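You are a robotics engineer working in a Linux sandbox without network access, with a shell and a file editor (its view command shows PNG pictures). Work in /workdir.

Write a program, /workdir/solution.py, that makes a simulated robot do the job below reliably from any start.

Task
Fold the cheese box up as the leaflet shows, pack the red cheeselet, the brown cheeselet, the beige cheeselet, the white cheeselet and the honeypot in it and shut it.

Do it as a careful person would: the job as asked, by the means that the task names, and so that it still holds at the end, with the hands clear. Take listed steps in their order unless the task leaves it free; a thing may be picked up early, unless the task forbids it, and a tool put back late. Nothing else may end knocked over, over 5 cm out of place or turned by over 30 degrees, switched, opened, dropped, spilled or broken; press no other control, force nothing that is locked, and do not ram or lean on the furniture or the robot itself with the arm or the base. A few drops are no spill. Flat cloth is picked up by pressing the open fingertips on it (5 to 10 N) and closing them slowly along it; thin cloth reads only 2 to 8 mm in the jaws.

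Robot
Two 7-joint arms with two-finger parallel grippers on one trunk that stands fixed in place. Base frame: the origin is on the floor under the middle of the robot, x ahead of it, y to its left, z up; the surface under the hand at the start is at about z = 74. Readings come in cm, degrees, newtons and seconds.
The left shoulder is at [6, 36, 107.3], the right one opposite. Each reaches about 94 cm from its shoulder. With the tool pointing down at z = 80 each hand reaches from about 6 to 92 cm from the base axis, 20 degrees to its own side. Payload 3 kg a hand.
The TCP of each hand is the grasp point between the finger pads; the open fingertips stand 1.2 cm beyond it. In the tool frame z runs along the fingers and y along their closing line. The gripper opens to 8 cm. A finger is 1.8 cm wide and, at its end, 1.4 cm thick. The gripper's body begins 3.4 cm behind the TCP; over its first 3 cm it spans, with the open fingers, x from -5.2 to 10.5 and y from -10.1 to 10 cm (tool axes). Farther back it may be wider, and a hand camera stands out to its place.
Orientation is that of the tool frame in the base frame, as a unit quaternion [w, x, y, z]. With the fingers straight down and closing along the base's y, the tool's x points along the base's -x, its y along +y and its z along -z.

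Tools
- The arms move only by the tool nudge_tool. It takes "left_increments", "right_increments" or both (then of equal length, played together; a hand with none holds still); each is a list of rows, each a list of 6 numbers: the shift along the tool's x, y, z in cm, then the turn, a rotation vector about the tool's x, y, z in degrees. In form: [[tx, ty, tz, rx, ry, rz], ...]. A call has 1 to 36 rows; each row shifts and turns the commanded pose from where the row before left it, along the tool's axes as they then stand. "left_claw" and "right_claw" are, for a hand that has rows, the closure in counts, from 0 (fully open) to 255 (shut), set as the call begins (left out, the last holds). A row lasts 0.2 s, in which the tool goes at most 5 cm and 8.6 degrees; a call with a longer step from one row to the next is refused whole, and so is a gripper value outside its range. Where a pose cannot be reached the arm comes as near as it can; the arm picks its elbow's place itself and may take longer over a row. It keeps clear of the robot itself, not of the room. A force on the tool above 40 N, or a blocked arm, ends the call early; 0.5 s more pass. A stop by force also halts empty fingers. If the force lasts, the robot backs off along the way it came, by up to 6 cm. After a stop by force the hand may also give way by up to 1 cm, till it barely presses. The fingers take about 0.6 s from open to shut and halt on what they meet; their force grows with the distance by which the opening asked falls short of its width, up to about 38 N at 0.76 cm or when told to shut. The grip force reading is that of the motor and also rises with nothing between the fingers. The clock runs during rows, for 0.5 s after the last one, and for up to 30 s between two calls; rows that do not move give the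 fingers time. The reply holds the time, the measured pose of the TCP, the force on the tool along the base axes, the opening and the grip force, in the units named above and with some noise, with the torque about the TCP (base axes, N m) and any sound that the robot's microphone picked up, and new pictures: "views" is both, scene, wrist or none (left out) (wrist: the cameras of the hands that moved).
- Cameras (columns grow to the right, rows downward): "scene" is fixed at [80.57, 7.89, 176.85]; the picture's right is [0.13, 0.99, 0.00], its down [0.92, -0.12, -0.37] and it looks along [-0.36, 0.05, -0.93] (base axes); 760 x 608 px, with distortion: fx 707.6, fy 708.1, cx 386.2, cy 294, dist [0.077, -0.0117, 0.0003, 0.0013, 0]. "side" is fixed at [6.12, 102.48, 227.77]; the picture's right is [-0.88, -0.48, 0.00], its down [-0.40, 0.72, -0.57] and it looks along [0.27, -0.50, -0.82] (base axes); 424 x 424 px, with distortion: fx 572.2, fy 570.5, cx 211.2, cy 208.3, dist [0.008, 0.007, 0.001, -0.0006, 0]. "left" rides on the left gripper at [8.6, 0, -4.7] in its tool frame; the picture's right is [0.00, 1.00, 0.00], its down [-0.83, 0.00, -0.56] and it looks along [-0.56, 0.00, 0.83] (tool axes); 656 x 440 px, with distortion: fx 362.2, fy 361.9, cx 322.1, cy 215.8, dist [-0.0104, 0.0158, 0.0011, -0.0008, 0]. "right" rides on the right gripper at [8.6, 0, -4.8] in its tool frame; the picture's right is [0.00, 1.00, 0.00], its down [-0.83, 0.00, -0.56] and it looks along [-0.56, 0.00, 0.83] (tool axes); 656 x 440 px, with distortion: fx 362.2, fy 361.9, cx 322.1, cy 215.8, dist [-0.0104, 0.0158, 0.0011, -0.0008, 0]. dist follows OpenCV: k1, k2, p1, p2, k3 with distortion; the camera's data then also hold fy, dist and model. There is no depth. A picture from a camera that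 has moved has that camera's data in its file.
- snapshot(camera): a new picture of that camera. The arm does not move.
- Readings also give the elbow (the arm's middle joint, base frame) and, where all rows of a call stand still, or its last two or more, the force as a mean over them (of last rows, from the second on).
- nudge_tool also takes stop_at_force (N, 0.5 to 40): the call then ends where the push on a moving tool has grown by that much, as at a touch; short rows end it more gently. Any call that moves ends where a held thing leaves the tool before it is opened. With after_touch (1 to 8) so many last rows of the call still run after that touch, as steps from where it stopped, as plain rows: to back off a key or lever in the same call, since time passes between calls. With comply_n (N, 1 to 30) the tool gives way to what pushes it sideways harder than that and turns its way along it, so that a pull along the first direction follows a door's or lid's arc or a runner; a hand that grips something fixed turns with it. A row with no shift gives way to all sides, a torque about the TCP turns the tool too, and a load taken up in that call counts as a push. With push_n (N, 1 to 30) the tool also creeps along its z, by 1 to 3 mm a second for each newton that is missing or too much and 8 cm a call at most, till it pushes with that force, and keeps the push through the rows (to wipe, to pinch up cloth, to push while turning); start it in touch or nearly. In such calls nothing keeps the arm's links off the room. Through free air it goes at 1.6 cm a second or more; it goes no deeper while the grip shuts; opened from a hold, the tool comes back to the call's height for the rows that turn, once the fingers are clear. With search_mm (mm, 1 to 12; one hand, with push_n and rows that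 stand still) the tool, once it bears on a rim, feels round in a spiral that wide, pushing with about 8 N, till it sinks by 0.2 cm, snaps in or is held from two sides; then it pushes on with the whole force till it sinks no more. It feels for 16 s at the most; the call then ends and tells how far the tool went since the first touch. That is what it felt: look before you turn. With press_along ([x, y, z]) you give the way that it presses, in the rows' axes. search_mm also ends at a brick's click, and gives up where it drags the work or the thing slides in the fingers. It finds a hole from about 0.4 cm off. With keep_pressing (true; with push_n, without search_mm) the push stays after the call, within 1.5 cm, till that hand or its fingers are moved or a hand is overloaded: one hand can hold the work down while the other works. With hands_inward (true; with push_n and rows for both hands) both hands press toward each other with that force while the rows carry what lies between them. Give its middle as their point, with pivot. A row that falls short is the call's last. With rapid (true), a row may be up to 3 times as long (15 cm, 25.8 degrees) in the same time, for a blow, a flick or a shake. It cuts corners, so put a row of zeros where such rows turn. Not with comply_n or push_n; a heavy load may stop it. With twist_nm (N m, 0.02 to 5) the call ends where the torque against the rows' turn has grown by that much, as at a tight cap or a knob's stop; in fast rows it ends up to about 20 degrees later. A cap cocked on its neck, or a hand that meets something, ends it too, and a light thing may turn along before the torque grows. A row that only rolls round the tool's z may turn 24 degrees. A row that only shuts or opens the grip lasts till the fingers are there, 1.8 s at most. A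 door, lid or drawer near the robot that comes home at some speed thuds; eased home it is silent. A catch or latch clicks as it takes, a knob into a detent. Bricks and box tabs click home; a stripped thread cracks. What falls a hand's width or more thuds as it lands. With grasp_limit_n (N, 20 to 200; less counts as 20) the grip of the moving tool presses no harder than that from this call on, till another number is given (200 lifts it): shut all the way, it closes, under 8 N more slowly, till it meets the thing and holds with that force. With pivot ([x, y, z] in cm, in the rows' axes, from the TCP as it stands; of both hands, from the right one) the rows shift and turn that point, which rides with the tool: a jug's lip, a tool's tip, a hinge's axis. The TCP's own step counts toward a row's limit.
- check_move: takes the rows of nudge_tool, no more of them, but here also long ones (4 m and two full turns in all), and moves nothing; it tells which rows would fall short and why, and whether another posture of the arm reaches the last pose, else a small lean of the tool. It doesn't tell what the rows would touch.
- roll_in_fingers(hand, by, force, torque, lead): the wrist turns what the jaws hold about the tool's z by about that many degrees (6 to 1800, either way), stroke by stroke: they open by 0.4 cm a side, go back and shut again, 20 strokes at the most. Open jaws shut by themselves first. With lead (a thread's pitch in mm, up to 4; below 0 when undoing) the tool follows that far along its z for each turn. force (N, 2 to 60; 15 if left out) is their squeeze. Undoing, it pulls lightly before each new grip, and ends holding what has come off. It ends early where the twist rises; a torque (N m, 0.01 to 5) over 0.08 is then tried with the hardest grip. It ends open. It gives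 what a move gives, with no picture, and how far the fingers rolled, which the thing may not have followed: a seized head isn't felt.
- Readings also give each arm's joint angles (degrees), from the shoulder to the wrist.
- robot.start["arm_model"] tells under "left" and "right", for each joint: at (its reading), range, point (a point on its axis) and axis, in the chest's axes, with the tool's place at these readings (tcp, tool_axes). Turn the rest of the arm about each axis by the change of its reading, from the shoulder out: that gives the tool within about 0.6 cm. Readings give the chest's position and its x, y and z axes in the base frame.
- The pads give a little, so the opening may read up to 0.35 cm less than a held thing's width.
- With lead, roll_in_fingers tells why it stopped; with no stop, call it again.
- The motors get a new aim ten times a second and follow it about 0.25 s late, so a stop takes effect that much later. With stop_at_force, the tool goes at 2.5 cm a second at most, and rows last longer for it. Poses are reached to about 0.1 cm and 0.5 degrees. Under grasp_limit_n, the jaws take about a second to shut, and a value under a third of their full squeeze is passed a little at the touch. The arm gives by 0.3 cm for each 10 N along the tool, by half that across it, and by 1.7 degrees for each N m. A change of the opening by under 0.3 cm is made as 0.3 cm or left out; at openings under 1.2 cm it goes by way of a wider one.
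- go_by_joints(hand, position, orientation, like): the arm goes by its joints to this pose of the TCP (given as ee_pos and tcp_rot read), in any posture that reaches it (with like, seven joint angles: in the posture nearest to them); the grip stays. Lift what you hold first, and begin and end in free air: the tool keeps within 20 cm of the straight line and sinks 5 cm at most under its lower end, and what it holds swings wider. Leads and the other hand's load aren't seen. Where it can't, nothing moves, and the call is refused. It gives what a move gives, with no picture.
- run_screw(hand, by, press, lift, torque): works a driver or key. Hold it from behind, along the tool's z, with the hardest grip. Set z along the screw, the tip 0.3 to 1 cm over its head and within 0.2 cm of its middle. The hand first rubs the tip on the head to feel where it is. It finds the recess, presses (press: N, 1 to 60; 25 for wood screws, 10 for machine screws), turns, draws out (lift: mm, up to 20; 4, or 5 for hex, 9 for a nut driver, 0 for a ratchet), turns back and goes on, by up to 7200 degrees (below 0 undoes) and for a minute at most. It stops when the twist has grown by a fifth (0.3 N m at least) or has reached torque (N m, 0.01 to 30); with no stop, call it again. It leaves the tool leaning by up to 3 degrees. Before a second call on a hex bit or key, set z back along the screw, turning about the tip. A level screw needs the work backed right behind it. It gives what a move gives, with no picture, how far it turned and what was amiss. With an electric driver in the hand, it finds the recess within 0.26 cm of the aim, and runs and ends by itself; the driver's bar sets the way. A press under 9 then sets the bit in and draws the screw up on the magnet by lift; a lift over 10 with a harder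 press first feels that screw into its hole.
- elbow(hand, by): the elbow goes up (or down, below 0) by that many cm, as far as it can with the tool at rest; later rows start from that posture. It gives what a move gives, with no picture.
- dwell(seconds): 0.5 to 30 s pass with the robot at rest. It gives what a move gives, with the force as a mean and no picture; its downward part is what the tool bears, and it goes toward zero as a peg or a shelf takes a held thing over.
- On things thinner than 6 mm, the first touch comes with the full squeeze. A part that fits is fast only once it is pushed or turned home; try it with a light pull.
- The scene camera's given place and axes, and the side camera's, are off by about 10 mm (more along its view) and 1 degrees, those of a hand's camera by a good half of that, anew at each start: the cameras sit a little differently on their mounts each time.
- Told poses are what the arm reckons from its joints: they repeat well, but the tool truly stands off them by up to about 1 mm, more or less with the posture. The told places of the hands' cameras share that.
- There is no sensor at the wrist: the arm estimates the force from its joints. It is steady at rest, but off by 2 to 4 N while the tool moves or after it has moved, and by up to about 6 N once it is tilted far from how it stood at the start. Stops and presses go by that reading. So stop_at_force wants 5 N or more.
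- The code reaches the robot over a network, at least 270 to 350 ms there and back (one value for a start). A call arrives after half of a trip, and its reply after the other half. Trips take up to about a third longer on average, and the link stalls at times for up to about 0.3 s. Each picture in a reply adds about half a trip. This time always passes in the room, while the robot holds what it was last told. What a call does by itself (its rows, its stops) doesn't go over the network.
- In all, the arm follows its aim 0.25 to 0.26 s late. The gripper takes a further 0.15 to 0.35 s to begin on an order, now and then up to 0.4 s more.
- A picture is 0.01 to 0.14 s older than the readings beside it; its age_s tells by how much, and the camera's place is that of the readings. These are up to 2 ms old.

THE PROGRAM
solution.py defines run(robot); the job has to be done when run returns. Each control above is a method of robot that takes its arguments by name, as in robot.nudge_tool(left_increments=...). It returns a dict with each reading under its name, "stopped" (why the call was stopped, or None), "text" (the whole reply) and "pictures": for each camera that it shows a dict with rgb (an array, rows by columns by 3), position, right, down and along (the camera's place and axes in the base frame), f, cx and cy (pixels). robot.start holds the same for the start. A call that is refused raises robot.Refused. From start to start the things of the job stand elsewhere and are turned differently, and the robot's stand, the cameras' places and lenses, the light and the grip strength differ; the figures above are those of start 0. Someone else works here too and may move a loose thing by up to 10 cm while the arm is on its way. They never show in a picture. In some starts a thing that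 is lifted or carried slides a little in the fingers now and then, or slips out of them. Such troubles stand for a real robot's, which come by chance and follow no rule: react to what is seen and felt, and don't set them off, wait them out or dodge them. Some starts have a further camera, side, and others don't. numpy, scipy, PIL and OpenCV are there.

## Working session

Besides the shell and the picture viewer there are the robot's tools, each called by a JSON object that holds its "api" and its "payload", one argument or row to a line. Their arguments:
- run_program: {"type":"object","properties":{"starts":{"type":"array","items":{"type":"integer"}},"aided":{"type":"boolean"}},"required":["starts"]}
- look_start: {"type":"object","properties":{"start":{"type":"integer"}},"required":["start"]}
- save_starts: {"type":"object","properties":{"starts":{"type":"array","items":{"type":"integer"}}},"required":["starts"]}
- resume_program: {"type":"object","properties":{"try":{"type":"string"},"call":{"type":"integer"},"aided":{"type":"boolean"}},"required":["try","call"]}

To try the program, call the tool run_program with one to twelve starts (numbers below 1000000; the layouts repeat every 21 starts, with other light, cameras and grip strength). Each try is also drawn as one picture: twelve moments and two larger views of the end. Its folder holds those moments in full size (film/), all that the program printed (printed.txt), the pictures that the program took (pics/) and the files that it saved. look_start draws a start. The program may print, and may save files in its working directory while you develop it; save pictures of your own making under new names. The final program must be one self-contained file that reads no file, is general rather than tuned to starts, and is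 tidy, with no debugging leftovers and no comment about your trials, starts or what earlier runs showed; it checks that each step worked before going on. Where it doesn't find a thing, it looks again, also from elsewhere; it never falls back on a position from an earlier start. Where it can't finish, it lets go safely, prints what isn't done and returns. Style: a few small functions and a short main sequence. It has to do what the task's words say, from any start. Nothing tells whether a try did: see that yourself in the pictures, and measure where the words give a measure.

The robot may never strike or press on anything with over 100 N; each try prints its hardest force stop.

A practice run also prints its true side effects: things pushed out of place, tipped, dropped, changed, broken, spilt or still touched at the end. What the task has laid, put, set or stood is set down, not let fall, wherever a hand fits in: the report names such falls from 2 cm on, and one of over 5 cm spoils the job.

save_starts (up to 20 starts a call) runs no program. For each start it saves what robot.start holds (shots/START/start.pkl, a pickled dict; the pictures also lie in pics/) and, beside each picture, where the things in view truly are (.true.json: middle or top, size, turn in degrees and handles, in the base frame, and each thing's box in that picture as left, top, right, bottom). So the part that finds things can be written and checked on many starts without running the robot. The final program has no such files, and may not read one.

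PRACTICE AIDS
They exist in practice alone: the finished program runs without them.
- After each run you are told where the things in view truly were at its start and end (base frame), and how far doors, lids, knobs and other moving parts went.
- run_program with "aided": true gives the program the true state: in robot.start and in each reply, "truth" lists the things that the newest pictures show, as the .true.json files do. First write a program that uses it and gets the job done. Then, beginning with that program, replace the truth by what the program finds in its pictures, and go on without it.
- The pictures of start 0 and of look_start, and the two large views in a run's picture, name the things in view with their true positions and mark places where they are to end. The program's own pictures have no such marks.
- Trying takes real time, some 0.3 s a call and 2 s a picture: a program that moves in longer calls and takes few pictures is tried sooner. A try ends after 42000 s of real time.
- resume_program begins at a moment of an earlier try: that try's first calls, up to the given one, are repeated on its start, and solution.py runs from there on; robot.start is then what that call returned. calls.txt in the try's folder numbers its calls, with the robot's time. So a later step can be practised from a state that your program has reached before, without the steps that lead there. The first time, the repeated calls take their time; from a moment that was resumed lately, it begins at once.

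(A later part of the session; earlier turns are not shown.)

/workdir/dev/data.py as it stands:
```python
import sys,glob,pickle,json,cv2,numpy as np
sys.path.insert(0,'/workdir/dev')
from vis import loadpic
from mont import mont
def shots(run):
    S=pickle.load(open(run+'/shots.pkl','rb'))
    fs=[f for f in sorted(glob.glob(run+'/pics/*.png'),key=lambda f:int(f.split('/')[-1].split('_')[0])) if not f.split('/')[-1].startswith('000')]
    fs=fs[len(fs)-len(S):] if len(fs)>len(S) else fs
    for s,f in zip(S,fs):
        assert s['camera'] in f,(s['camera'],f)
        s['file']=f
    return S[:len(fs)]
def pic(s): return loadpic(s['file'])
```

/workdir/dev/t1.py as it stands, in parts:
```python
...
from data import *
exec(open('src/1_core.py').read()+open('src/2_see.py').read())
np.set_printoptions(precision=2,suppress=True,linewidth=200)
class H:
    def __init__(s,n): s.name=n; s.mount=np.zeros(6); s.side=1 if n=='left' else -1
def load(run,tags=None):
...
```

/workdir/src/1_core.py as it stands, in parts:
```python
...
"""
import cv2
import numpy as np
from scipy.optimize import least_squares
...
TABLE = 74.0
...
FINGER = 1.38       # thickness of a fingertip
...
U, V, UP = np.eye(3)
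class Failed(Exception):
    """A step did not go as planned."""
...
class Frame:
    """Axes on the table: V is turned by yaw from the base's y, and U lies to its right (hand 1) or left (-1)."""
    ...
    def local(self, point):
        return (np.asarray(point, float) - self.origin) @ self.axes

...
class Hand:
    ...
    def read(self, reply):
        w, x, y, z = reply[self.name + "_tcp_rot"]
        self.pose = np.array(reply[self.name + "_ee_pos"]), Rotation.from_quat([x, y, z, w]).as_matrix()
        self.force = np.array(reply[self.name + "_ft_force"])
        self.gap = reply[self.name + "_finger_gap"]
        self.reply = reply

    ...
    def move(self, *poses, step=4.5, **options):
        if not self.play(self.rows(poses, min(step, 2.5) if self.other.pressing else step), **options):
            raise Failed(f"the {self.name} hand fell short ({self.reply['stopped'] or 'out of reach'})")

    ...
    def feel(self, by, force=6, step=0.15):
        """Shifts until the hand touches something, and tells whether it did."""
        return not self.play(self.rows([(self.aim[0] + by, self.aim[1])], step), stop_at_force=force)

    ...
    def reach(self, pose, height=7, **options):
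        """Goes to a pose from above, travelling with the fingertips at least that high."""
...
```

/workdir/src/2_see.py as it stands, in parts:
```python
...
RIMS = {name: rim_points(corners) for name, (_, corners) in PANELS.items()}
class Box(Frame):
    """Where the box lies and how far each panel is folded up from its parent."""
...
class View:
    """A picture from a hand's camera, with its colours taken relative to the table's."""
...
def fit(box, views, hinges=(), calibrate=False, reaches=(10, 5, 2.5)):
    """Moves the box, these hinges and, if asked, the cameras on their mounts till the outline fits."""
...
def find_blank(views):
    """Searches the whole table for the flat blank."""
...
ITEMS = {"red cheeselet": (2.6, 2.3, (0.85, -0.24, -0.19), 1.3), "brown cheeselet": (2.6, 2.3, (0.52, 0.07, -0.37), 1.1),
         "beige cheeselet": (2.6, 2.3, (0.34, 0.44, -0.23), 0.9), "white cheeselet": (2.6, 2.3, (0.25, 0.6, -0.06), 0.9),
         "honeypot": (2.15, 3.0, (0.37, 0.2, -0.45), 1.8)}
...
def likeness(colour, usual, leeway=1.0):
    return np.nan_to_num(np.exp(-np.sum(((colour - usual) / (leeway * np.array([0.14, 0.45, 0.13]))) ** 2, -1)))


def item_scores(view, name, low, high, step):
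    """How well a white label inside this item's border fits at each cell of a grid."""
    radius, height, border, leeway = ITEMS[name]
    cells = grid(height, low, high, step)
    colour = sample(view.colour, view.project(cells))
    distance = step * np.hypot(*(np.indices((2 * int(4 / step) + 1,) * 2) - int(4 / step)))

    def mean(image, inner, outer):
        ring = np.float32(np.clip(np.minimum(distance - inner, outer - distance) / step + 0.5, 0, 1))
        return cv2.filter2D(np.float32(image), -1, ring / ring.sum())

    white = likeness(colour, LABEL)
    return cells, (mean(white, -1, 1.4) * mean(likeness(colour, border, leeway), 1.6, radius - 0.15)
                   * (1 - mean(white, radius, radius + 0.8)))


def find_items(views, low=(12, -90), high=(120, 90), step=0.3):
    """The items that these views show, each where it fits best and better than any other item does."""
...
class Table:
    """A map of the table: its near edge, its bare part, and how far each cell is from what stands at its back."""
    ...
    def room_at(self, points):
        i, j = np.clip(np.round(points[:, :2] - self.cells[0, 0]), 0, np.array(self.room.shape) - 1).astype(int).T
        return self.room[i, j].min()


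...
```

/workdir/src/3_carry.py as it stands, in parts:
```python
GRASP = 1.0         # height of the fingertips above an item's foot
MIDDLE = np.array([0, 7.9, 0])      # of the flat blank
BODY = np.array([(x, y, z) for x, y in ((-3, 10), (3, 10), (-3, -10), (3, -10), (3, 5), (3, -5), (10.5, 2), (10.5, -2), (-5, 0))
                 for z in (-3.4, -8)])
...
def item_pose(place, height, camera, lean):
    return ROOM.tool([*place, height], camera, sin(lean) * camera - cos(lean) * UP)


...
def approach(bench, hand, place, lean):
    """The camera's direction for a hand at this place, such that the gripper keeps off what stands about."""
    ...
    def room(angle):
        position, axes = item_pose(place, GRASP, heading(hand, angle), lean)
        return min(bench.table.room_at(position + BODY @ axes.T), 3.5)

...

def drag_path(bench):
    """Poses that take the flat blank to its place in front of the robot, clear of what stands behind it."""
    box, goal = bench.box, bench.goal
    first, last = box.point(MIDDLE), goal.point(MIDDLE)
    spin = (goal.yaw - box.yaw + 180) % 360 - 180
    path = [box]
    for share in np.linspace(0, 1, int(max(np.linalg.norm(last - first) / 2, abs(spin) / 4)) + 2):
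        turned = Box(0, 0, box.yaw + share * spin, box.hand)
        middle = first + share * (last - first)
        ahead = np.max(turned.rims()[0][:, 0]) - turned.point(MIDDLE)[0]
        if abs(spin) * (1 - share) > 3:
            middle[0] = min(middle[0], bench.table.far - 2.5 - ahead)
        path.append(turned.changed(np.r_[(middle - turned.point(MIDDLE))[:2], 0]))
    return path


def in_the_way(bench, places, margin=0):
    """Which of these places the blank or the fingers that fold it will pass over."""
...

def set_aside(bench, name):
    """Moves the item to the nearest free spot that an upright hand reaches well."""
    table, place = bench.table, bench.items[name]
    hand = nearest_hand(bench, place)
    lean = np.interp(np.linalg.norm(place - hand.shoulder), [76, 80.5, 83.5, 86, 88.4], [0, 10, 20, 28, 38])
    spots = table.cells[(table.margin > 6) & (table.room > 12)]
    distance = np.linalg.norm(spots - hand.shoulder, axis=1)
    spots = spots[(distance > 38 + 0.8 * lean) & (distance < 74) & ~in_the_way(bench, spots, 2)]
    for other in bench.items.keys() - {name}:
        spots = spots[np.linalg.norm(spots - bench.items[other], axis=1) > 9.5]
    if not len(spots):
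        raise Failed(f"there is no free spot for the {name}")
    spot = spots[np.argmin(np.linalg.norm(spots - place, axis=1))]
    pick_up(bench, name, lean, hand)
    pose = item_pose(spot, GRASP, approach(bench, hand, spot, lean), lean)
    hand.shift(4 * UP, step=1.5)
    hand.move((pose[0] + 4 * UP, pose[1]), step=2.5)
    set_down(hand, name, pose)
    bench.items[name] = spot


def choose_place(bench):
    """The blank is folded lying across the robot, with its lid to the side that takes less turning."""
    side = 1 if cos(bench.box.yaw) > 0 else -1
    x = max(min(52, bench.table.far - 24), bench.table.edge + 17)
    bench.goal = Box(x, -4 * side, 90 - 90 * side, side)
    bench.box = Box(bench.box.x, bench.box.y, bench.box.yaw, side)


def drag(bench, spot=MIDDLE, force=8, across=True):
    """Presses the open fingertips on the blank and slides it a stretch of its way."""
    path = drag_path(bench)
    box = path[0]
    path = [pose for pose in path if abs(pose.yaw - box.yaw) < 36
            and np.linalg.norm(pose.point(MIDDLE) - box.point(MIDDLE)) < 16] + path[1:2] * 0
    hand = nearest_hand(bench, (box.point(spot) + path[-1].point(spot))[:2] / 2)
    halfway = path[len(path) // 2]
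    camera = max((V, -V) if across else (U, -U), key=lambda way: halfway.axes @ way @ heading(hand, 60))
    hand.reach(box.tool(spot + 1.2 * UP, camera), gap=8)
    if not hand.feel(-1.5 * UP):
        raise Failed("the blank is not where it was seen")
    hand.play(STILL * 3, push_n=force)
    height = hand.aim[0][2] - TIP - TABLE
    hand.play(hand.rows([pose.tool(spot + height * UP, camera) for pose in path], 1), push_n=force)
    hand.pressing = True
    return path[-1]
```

```bash
cd /workdir
python3 - <<'E'
p='/workdir/src/2_see.py'; s=open(p).read()
s=s.replace('''    return cells, (mean(white, -1, 1.4) * mean(likeness(colour, border, leeway), 1.6, radius - 0.15)
                   * (1 - mean(white, radius, radius + 0.8)))''','''    beyond = mean(np.where(np.isnan(colour[..., 0]), 0.6, white), radius + 0.1, radius + 1.1)
    return cells, (mean(white, -1, 1.3) - 1.4 * beyond) * mean(likeness(colour, border, leeway), 1.7, radius - 0.15)''')
s=s.replace('''        return self.room[i, j].min()''','''        return self.room[i, j]''')
open(p,'w').write(s)
p='/workdir/src/3_carry.py'; s=open(p).read()
s=s.replace("bench.table.room_at(position + BODY @ axes.T), 3.5)","bench.table.room_at(position + BODY @ axes.T).min(), 3.5)")
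s=s.replace('''MIDDLE = np.array([0, 7.9, 0])      # of the flat blank
''','''MIDDLE = np.array([0, 7.0, 0])      # the flat blank's centre of friction, and its friction's mean radius
GYRATION = 17.5
CORNERS = np.vstack([rim[::4, 0] for rim in RIMS.values()])
# Where a fingertip can push the flat blank, each with the way out of its rim there.
PUSHES = [(np.array([u * s, v, 0]), out * [s, 1, 1]) for s in (-1, 1) for u, v, out in (
    (8.2, -17.8, U), (13.35, -11, U), (13.5, -5, U), (13.5, 0, U), (13.5, 4, U), (13.5, 7, U), (13.35, 11, U),
    (12.2, 21, U), (12.2, 27.5, U), (7, 33.7, U), (0.5, -19.5, -V), (5, -19.7, -V), (0.5, 35.35, V), (4.5, 35.35, V))]
''')
i=s.index('def drag_path'); j=s.index('def set_aside')
s=s[:i]+'''def in_the_way(bench, places, path=(), margin=0):
    """Which of these places the blank passes on this path or its way in, or the fingers that fold it."""
    points = np.c_[places, np.zeros(len(places))]
    u, v, _ = bench.goal.local(points).T
    found = (np.abs(u) < 21.5 + margin) & (v > -31 - margin) & (v < 43 + margin)
    for pose in (bench.box, *path):
        u, v, _ = pose.local(points).T
        found |= np.hypot(np.maximum(np.abs(u) - 10, 0), np.maximum(np.abs(v - 7.9) - 24, 0)) < 9.5 + margin
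    return found


'''+s[j:]
s=s.replace("def set_aside(bench, name):","def set_aside(bench, name, path=()):").replace("~in_the_way(bench, spots, 2)","~in_the_way(bench, spots, path, 2)")
i=s.index('def drag(')
s=s[:i]+'''def misplacement(frame, goal):
    return np.sqrt(np.mean(np.sum((frame.point(CORNERS) - goal.point(CORNERS)) ** 2, 1)))


def pushed(box, point, out):
    """The poses that a flat blank goes through when a fingertip pushes it at this point."""
    spin = np.degrees(box.hand * np.cross(point - MIDDLE, -out)[2] / GYRATION ** 2)
    path, middle = [box], box.point(MIDDLE)
    for step in (0.25,) * 8 + (0.5,) * 30:
        yaw = path[-1].yaw + spin * step
        turned = Frame(0, 0, yaw, box.hand)
        middle = middle - step * turned.axes @ out
        path.append(Frame(*(middle - turned.point(MIDDLE))[:2], yaw, box.hand))
    return path


def plan_push(bench):
    """The push that brings the blank nearest to its place and keeps blank and hand clear of other things."""
    box, table = bench.box, bench.table
    best = misplacement(box, bench.goal) - 0.1, None
    least = min(2.5, table.room_at(box.point(CORNERS)).min())
    for (point, out), hand in product(PUSHES, bench.hands):
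        camera = approach(bench, hand, box.point(point + 2.5 * out)[:2], 0)
        path = pushed(box, point, out)
        for i, pose in enumerate(path):
            tip = pose.point(point + (1.4 if i else 2.5) * out)
            position, axes = item_pose(tip[:2], 0, camera, 0)
            if (not 32 < np.linalg.norm(tip[:2] - hand.shoulder) < 77 or tip[0] < table.edge + 2 or tip[1] * hand.side < -12
                    or table.room_at(position + BODY @ axes.T).min() < 0.5 or abs(pose.yaw - box.yaw) > 40
                    or table.room_at(pose.point(CORNERS)).min() < least or pose.point(MIDDLE)[0] < table.edge + 10):
                break
            left = misplacement(pose, bench.goal) - 0.001 * tip[1] * hand.side
            if i and left < best[0]:
                best = left, (hand, camera, point, out, path[:i + 1])
    if not best[1]:
        raise Failed("the blank cannot be pushed to its place")
    return best[1]


def push_blank(hand, camera, point, out, path):
    def at(pose, height, away=0.0):
        way = pose.axes @ out
        finger = 0.9 * abs(way @ camera) + FINGER * abs(np.cross(way, camera)[2])
        return item_pose(pose.point(point + (finger + away) * out)[:2], height, camera, 0)

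    hand.reach(at(path[0], 1.0, 0.8), gap=0)
    if not hand.feel(-1.5 * UP) or hand.tip()[2] > TABLE + 0.6:
        raise Failed("the fingertips did not find the table")
    height = hand.tip()[2] - TABLE + 0.05
    hand.move(*[at(pose, height) for pose in path], at(path[-1], height + 0.3, 0.8), step=0.6)
'''
open(p,'w').write(s)
p='/workdir/src/1_core.py'; s=open(p).read()
s=s.replace('import cv2\n','from itertools import product\n\nimport cv2\n')
open(p,'w').write(s)
E
sed -i "s#open('src/2_see.py').read())#open('src/2_see.py').read()+open('src/3_carry.py').read())#; s#s.side=1 if n=='left' else -1#s.side=1 if n=='left' else -1; s.shoulder=SHOULDER*[1,s.side]#" dev/t1.py
cat > dev/t5.py <<'E'
exec(open('dev/t1.py').read().split("if __name__")[0])
import types,os
if not os.path.exists('dev/maps.pkl'):
    M={}
    for run in sorted(glob.glob('runs/06[67]_*')):
        hs,vs,T=load(run); b=find_blank(vs); b,g=fit(b,vs,calibrate=True,reaches=(14,7,3.5,2.5)); it,best=find_items(vs)
        print(run[5:],' '.join('%s %.2f %s'%(n[:3],best[n][0],(it[n]-T[n]['centre'][:2]).round(1)) if n in it else n+' MISSING' for n in ITEMS))
        M[run]=(Table(vs,b,it).__dict__,(b.x,b.y,b.yaw),it)
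    pickle.dump(M,open('dev/maps.pkl','wb'))
for run,(td,b,it) in pickle.load(open('dev/maps.pkl','rb')).items():
    tb=Table.__new__(Table); tb.__dict__=td
    B=types.SimpleNamespace(table=tb,box=Box(*b),items=it,hands=[H('left'),H('right')]); choose_place(B)
    out=[];t=time.time()
    for k in range(14):
        m=misplacement(B.box,B.goal)
        if m<1.3: break
        try: h,c,p,o,path=plan_push(B)
        except Failed: out.append('STUCK'); break
        out.append('%.0f%s(%.0f,%.0f)'%(m,h.name[0],*p[:2])); B.box=Box(path[-1].x,path[-1].y,path[-1].yaw,B.box.hand)
    print(run[9:],*out,'%.1f'%m,'%.1fs'%((time.time()-t)/k))
E
python3 dev/t5.py
cat > dev/t6.py <<'E'
exec(open('dev/t1.py').read().split("if __name__")[0])
# item scores: true vs best false, per single view
import collections
R=collections.defaultdict(list)
for run in sys.argv[1:]:
    hs={n:H(n) for n in ('left','right')}; S=shots(run)
    for s in S:
        if 'tool' not in s or s['n']<14: continue
        h=hs[s['camera']]; h.mount=s['mount']; v=View(h,pic(s),s['tool'],s['gap']); T={t['name']:t for t in s['truth']}
        near=s['tool'][0][2]<95; c=s['tool'][0][:2]
        it,best=find_items([v],c-16,c+16,0.12) if near else find_items([v])
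        for n,(sc,p) in best.items():
            e=p-T[n]['centre'][:2] if n in T else np.array([99,99])
            R[n,near,np.linalg.norm(e)<1.5].append((round(float(sc),2),*np.round(e@s['tool'][1][:2,:2],2).tolist()))
for k in sorted(R): print(k,len(R[k]),sorted(R[k])[:4] if k[2] else sorted(R[k])[-4:])
E
python3 dev/t6.py runs/068*
```

```text
066_start1 red 0.57 [-0.3  0.2] bro 0.36 [-0.1 -0. ] bei 0.63 [ 0. -0.] whi 0.79 [-0.2 -0.2] hon 0.70 [-0.1 -0. ]
066_start8 red 0.37 [-0.4  0.1] bro 0.47 [-0.1 -0. ] bei 0.51 [-0.3 -0.1] whi 0.78 [ 0.  -0.3] hon 0.62 [0.  0.1]
067_start0 red 0.60 [-0.1 -0.1] bro 0.68 [-0.1 -0.1] bei 0.70 [-0.1 -0. ] whi 0.83 [-0.3 -0. ] hon 0.65 [-0.1 -0. ]
067_start12 red 0.65 [-0.3 -0.1] bro 0.53 [-0.2 -0. ] bei 0.65 [-0.4 -0.2] whi 0.79 [-0.6 -0.6] hon 0.54 [-0.1 -0.3]
067_start16 red 0.63 [-0.2  0.1] bro 0.61 [-0.1  0.1] bei 0.53 [-0.2 -0.2] whi 0.78 [-0.4  0.2] hon 0.53 [-0.1 -0. ]
067_start17 red 0.51 [-0.1 -0.1] bro 0.68 [0.  0.1] bei 0.73 [ 0.  -0.2] whi 0.85 [-0.3 -0. ] hon 0.46 [-0.2  0.1]
067_start19 red 0.37 [-0.3 -0. ] bro 0.41 [-0.5  0.1] bei 0.58 [-0.3 -0. ] whi 0.80 [-0.8 -0.4] hon 0.70 [-0.1 -0.2]
067_start2 red 0.58 [-0.1  0.1] bro 0.58 [-0.2 -0.1] bei 0.65 [-0.4 -0.2] whi 0.78 [-0.4 -0. ] hon 0.49 [-0.3 -0. ]
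start1 21r(12,28) 19r(13,11) 15l(-5,-20) 10l(8,-18) 5r(4,35) 4l(-5,-20) 4l(-8,-18) 4r(4,35) 4l(-5,-20) 3r(4,35) 3r(-7,34) 2l(-8,-18) 1.0 0.2s
start8 17l(14,-5) 12r(7,34) 6l(0,-20) 1.3 0.3s
start0 20l(14,-5) 15r(-14,7) 15l(4,35) 3l(-13,11) 2r(8,-18) 1.0 0.3s
start12 36l(-12,21) 27l(-5,-20) 16l(-13,11) 12l(8,-18) 5r(-12,21) 3l(-0,-20) 0.4 0.3s
start16 19r(13,11) 10r(5,-20) 5l(7,34) 4r(-8,-18) 2l(4,35) 1.3 0.2s
start17 14l(8,-18) 9r(12,21) 4l(0,-20) 0.4 0.3s
start19 31l(14,-5) 21l(8,-18) STUCK 20.4 0.3s
start2 26r(13,-11) 16l(8,-18) 11l(-5,-20) 9l(-8,-18) 9l(-5,-20) 9r(4,35) 9l(-5,-20) 8r(4,35) 8l(-5,-20) 8l(-8,-18) 8r(4,35) 8l(-5,-20) 7r(4,35) 7l(-5,-20) 7.1 0.2s
('brown cheeselet', np.False_, np.True_) 10 [(0.47, 0.1, 0.1), (0.49, 0.1, 0.1), (0.5, 0.1, 0.1), (0.5, 0.1, 0.1)]
('brown cheeselet', np.True_, np.True_) 1 [(0.43, 0.05, 0.03)]
('honeypot', np.False_, np.False_) 5 [(0.41, 77.65, 17.68), (0.41, 77.65, 17.68), (0.41, 77.65, 17.68), (0.41, 77.65, 17.68)]
('honeypot', np.True_, np.True_) 1 [(0.31, 0.3, 0.12)]
('red cheeselet', np.False_, np.True_) 10 [(0.38, 0.2, -0.0), (0.42, 0.2, -0.0), (0.42, 0.2, -0.0), (0.43, 0.2, -0.0)]
('red cheeselet', np.True_, np.True_) 2 [(0.5, 0.33, -0.06), (0.61, 0.26, 0.01)]
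('white cheeselet', np.False_, np.True_) 10 [(0.7, 0.7, 0.1), (0.71, 0.5, 0.1), (0.71, 0.6, 0.1), (0.72, 0.3, -0.1)]
('white cheeselet', np.True_, np.False_) 1 [(0.25, 38.6, -27.69)]
('white cheeselet', np.True_, np.True_) 1 [(0.78, 0.61, -0.07)]
```

```bash
cd /workdir && ls -la . src dev && cat src/1_core.py
```

```text
.:
total 80
drwxr-xr-x  9 agent agent  4096 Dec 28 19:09 .
drwxr-xr-x 22 root  root   4096 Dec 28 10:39 ..
drwxr-xr-x  2 agent agent  4096 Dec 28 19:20 __pycache__
drwxr-xr-x  2 agent agent  4096 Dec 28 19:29 dev
drwxr-xr-x  2 agent agent  4096 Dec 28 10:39 pics
drwxr-xr-x 75 agent agent  4096 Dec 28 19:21 runs
drwxr-xr-x 42 agent agent  4096 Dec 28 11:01 shots
-rw-r--r--  1 agent agent 32605 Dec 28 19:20 solution.py
drwxr-xr-x  2 agent agent  4096 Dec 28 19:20 src
drwxr-xr-x  3 agent agent  4096 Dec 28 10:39 start0

dev:
total 15480
drwxr-xr-x 2 agent agent    4096 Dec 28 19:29 .
drwxr-xr-x 9 agent agent    4096 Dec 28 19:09 ..
-rw-r--r-- 1 agent agent 1724623 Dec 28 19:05 a.png
-rw-r--r-- 1 agent agent    3677 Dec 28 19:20 aid.py
-rw-r--r-- 1 agent agent    1687 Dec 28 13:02 arm.py
-rw-r--r-- 1 agent agent 1248998 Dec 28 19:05 b.png
-rwxr-xr-x 1 agent agent     178 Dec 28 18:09 c2
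-rwxr-xr-x 1 agent agent     207 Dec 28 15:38 cl
-rw-r--r-- 1 agent agent    4844 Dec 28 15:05 core.py
-rw-r--r-- 1 agent agent     543 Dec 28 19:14 data.py
-rw-r--r-- 1 agent agent    3367 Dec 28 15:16 dbg.py
-rwxr-xr-x 1 agent agent      92 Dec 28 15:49 e2
-rwxr-xr-x 1 agent agent     718 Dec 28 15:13 ev
-rw-r--r-- 1 agent agent    3841 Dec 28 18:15 exp.py
-rw-r--r-- 1 agent agent     903 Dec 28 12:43 exp_full.py
-rw-r--r-- 1 agent agent   10493 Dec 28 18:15 fold.py
-rw-r--r-- 1 agent agent    1814 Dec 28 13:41 guard.py
-rwxr-xr-x 1 agent agent      59 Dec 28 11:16 lg
-rw-r--r-- 1 agent agent    2387 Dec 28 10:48 lib0.py
-rwxr-xr-x 1 agent agent     393 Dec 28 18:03 m
-rw-r--r-- 1 agent agent 2579335 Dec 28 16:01 m0.png
-rw-r--r-- 1 agent agent 2642294 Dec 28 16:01 m12.png
-rw-r--r-- 1 agent agent  818390 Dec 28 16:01 m18.png
-rw-r--r-- 1 agent agent 2672701 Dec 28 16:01 m6.png
-rw-r--r-- 1 agent agent 3736855 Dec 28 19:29 maps.pkl
-rwxr-xr-x 1 agent agent     124 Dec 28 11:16 mk
-rwxr-xr-x 1 agent agent     412 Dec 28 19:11 mm
-rw-r--r-- 1 agent agent     768 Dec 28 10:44 mont.py
-rw-r--r-- 1 agent agent   22545 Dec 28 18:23 proto_065.py
-rwxr-xr-x 1 agent agent     130 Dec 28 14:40 rs
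-rw-r--r-- 1 agent agent    1649 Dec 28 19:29 t1.py
-rw-r--r-- 1 agent agent     847 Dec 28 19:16 t2.py
-rw-r--r-- 1 agent agent    1846 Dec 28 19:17 t3.py
-rw-r--r-- 1 agent agent     660 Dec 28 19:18 t4.py
-rw-r--r-- 1 agent agent    1138 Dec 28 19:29 t5.py
-rw-r--r-- 1 agent agent     862 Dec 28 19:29 t6.py
-rw-r--r-- 1 agent agent     744 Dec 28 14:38 top.py
-rwxr-xr-x 1 agent agent     203 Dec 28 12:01 tr
-rw-r--r-- 1 agent agent  239759 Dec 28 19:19 v.png
-rw-r--r-- 1 agent agent     821 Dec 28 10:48 vis.py
-rw-r--r-- 1 agent agent    1161 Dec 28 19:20 x_drag.py
-rw-r--r-- 1 agent agent     495 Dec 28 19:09 x_survey.py

src:
total 40
drwxr-xr-x 2 agent agent  4096 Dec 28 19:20 .
drwxr-xr-x 9 agent agent  4096 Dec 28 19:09 ..
-rw-r--r-- 1 agent agent  6107 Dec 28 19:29 1_core.py
-rw-r--r-- 1 agent agent 15425 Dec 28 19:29 2_see.py
-rw-r--r-- 1 agent agent  7641 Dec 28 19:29 3_carry.py
"""Folds the cheese box, packs it and shuts it.

Lengths are in cm and angles in degrees. The box frame has its origin on the table under the middle of
the box's base; U runs across the box, away from the robot, and V runs toward the lid.
"""
from itertools import product

import cv2
import numpy as np
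from scipy.optimize import least_squares
from scipy.spatial.transform import Rotation

TABLE = 74.0
TIP = 1.25          # from the TCP to the fingertips
FINGER = 1.38       # thickness of a fingertip
SHOULDER = np.array([6.0, 36.0])
ELBOW_OUT = [-98, 44, 112, 133, -42, 72, -54]
STILL = [[0.0] * 6]
U, V, UP = np.eye(3)


class Failed(Exception):
    """A step did not go as planned."""


def sin(angle):
    return np.sin(np.radians(angle))


def cos(angle):
    return np.cos(np.radians(angle))


def turn(axis, angle):
    return Rotation.from_rotvec(np.radians(angle) * np.asarray(axis, float)).as_matrix()


def span(first, last, step):
    return np.linspace(first, last, int(np.ceil(abs(last - first) / step)) + 1)


class Frame:
    """Axes on the table: V is turned by yaw from the base's y, and U lies to its right (hand 1) or left (-1)."""

    def __init__(self, x=0.0, y=0.0, yaw=0.0, hand=1):
        self.x, self.y, self.yaw, self.hand = x, y, yaw, hand
        self.origin = np.array([x, y, TABLE])
        self.axes = turn(UP, yaw) * [hand, 1, 1]

    def point(self, local):
        return self.origin + np.asarray(local, float) @ self.axes.T

    def local(self, point):
        return (np.asarray(point, float) - self.origin) @ self.axes

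    def tool(self, tip, camera, along=-UP):
        """Pose of the TCP with the fingertips at tip, pointing along, and the camera on that side of them."""
        z = self.axes @ along / np.linalg.norm(along)
        x = self.axes @ camera
        x = x - z * (x @ z)
        x /= np.linalg.norm(x)
        return self.point(tip) - TIP * z, np.column_stack([x, np.cross(z, x), z])


ROOM = Frame()


class Hand:
    """One arm, moved through absolute poses (position, rotation matrix)."""

    def __init__(self, robot, name):
        self.robot, self.name = robot, name
        self.side = 1 if name == "left" else -1
        self.shoulder = SHOULDER * [1, self.side]
        self.home = ROOM.tool([52, 33 * self.side, 30], self.side * V)
        self.mount = np.zeros(6)
        self.other = None
        self.pressing = False
        self.read(robot.start)
        self.aim = self.pose

    def read(self, reply):
        w, x, y, z = reply[self.name + "_tcp_rot"]
        self.pose = np.array(reply[self.name + "_ee_pos"]), Rotation.from_quat([x, y, z, w]).as_matrix()
        self.force = np.array(reply[self.name + "_ft_force"])
        self.gap = reply[self.name + "_finger_gap"]
        self.reply = reply

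    def tip(self):
        return self.pose[0] + TIP * self.pose[1][:, 2]

    def rows(self, poses, step):
        (here, axes), rows = self.aim, []
        for there, goal in poses:
            spin = Rotation.from_matrix(axes.T @ goal).as_rotvec()
            count = int(max(np.linalg.norm(there - here) / step, np.degrees(np.linalg.norm(spin)) / 8.4)) + 1
            for i in range(count):
                now = axes @ Rotation.from_rotvec(spin * i / count).as_matrix()
                rows.append((np.r_[(there - here) @ now, np.degrees(spin)] / count).tolist())
            here, axes = there, goal
        self.aim = here, axes
        return rows

    def play(self, rows, gap=None, **options):
        """Runs the rows and tells whether the hand got to their end."""
        if gap is not None:
            options[self.name + "_claw"] = int(round(255 * (1 - gap / 8)))
        for i in range(0, len(rows), 36):
            self.read(self.robot.nudge_tool(**{self.name + "_increments": rows[i:i + 36]}, **options))
            if self.reply["stopped"] or "out of reach" in self.reply["text"]:
                break
        else:
            if np.linalg.norm(self.pose[0] - self.aim[0]) < 0.5 + 0.03 * np.linalg.norm(self.force):
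                return True
        self.aim = self.pose
        return False

    def move(self, *poses, step=4.5, **options):
        if not self.play(self.rows(poses, min(step, 2.5) if self.other.pressing else step), **options):
            raise Failed(f"the {self.name} hand fell short ({self.reply['stopped'] or 'out of reach'})")

    def shift(self, by, **options):
        self.move((self.aim[0] + by, self.aim[1]), **options)

    def feel(self, by, force=6, step=0.15):
        """Shifts until the hand touches something, and tells whether it did."""
        return not self.play(self.rows([(self.aim[0] + by, self.aim[1])], step), stop_at_force=force)

    def grip(self, gap, **options):
        self.play(STILL, gap=gap, **options)

    def ease(self, by=1.5 * UP, step=0.8):
        """Ends a press."""
        if self.pressing:
            self.aim, self.pressing = self.pose, False
            self.play(self.rows([(self.aim[0] + by, self.aim[1])], step))
            self.aim = self.pose

    def rise(self, height):
        self.ease()
        lack = TABLE + height + TIP - self.aim[0][2]
        if lack > 0.1:
            self.shift(lack * UP)

    def reach(self, pose, height=7, **options):
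        """Goes to a pose from above, travelling with the fingertips at least that high."""
        self.rise(height)
        (here, axes), (there, goal) = self.aim, pose
        top = np.array([there[0], there[1], max(TABLE + height + TIP, there[2])])
        way = [(top, goal), pose]
        if axes[:, 0] @ goal[:, 0] < -0.7:
            way.insert(0, (here, self.home[1]))
        self.move(*way, **options)

    def go_home(self):
        """Returns to the viewpoint beside the box, with the elbow swung out of the other arm's way."""
        self.rise(24)
        self.reach(self.home, 24, gap=8)
        x, y, z, w = Rotation.from_matrix(self.home[1]).as_quat()
        self.read(self.robot.go_by_joints(hand=self.name, position=self.home[0].tolist(),
                                          orientation=[w, x, y, z], like=ELBOW_OUT))
        self.aim = self.pose
```

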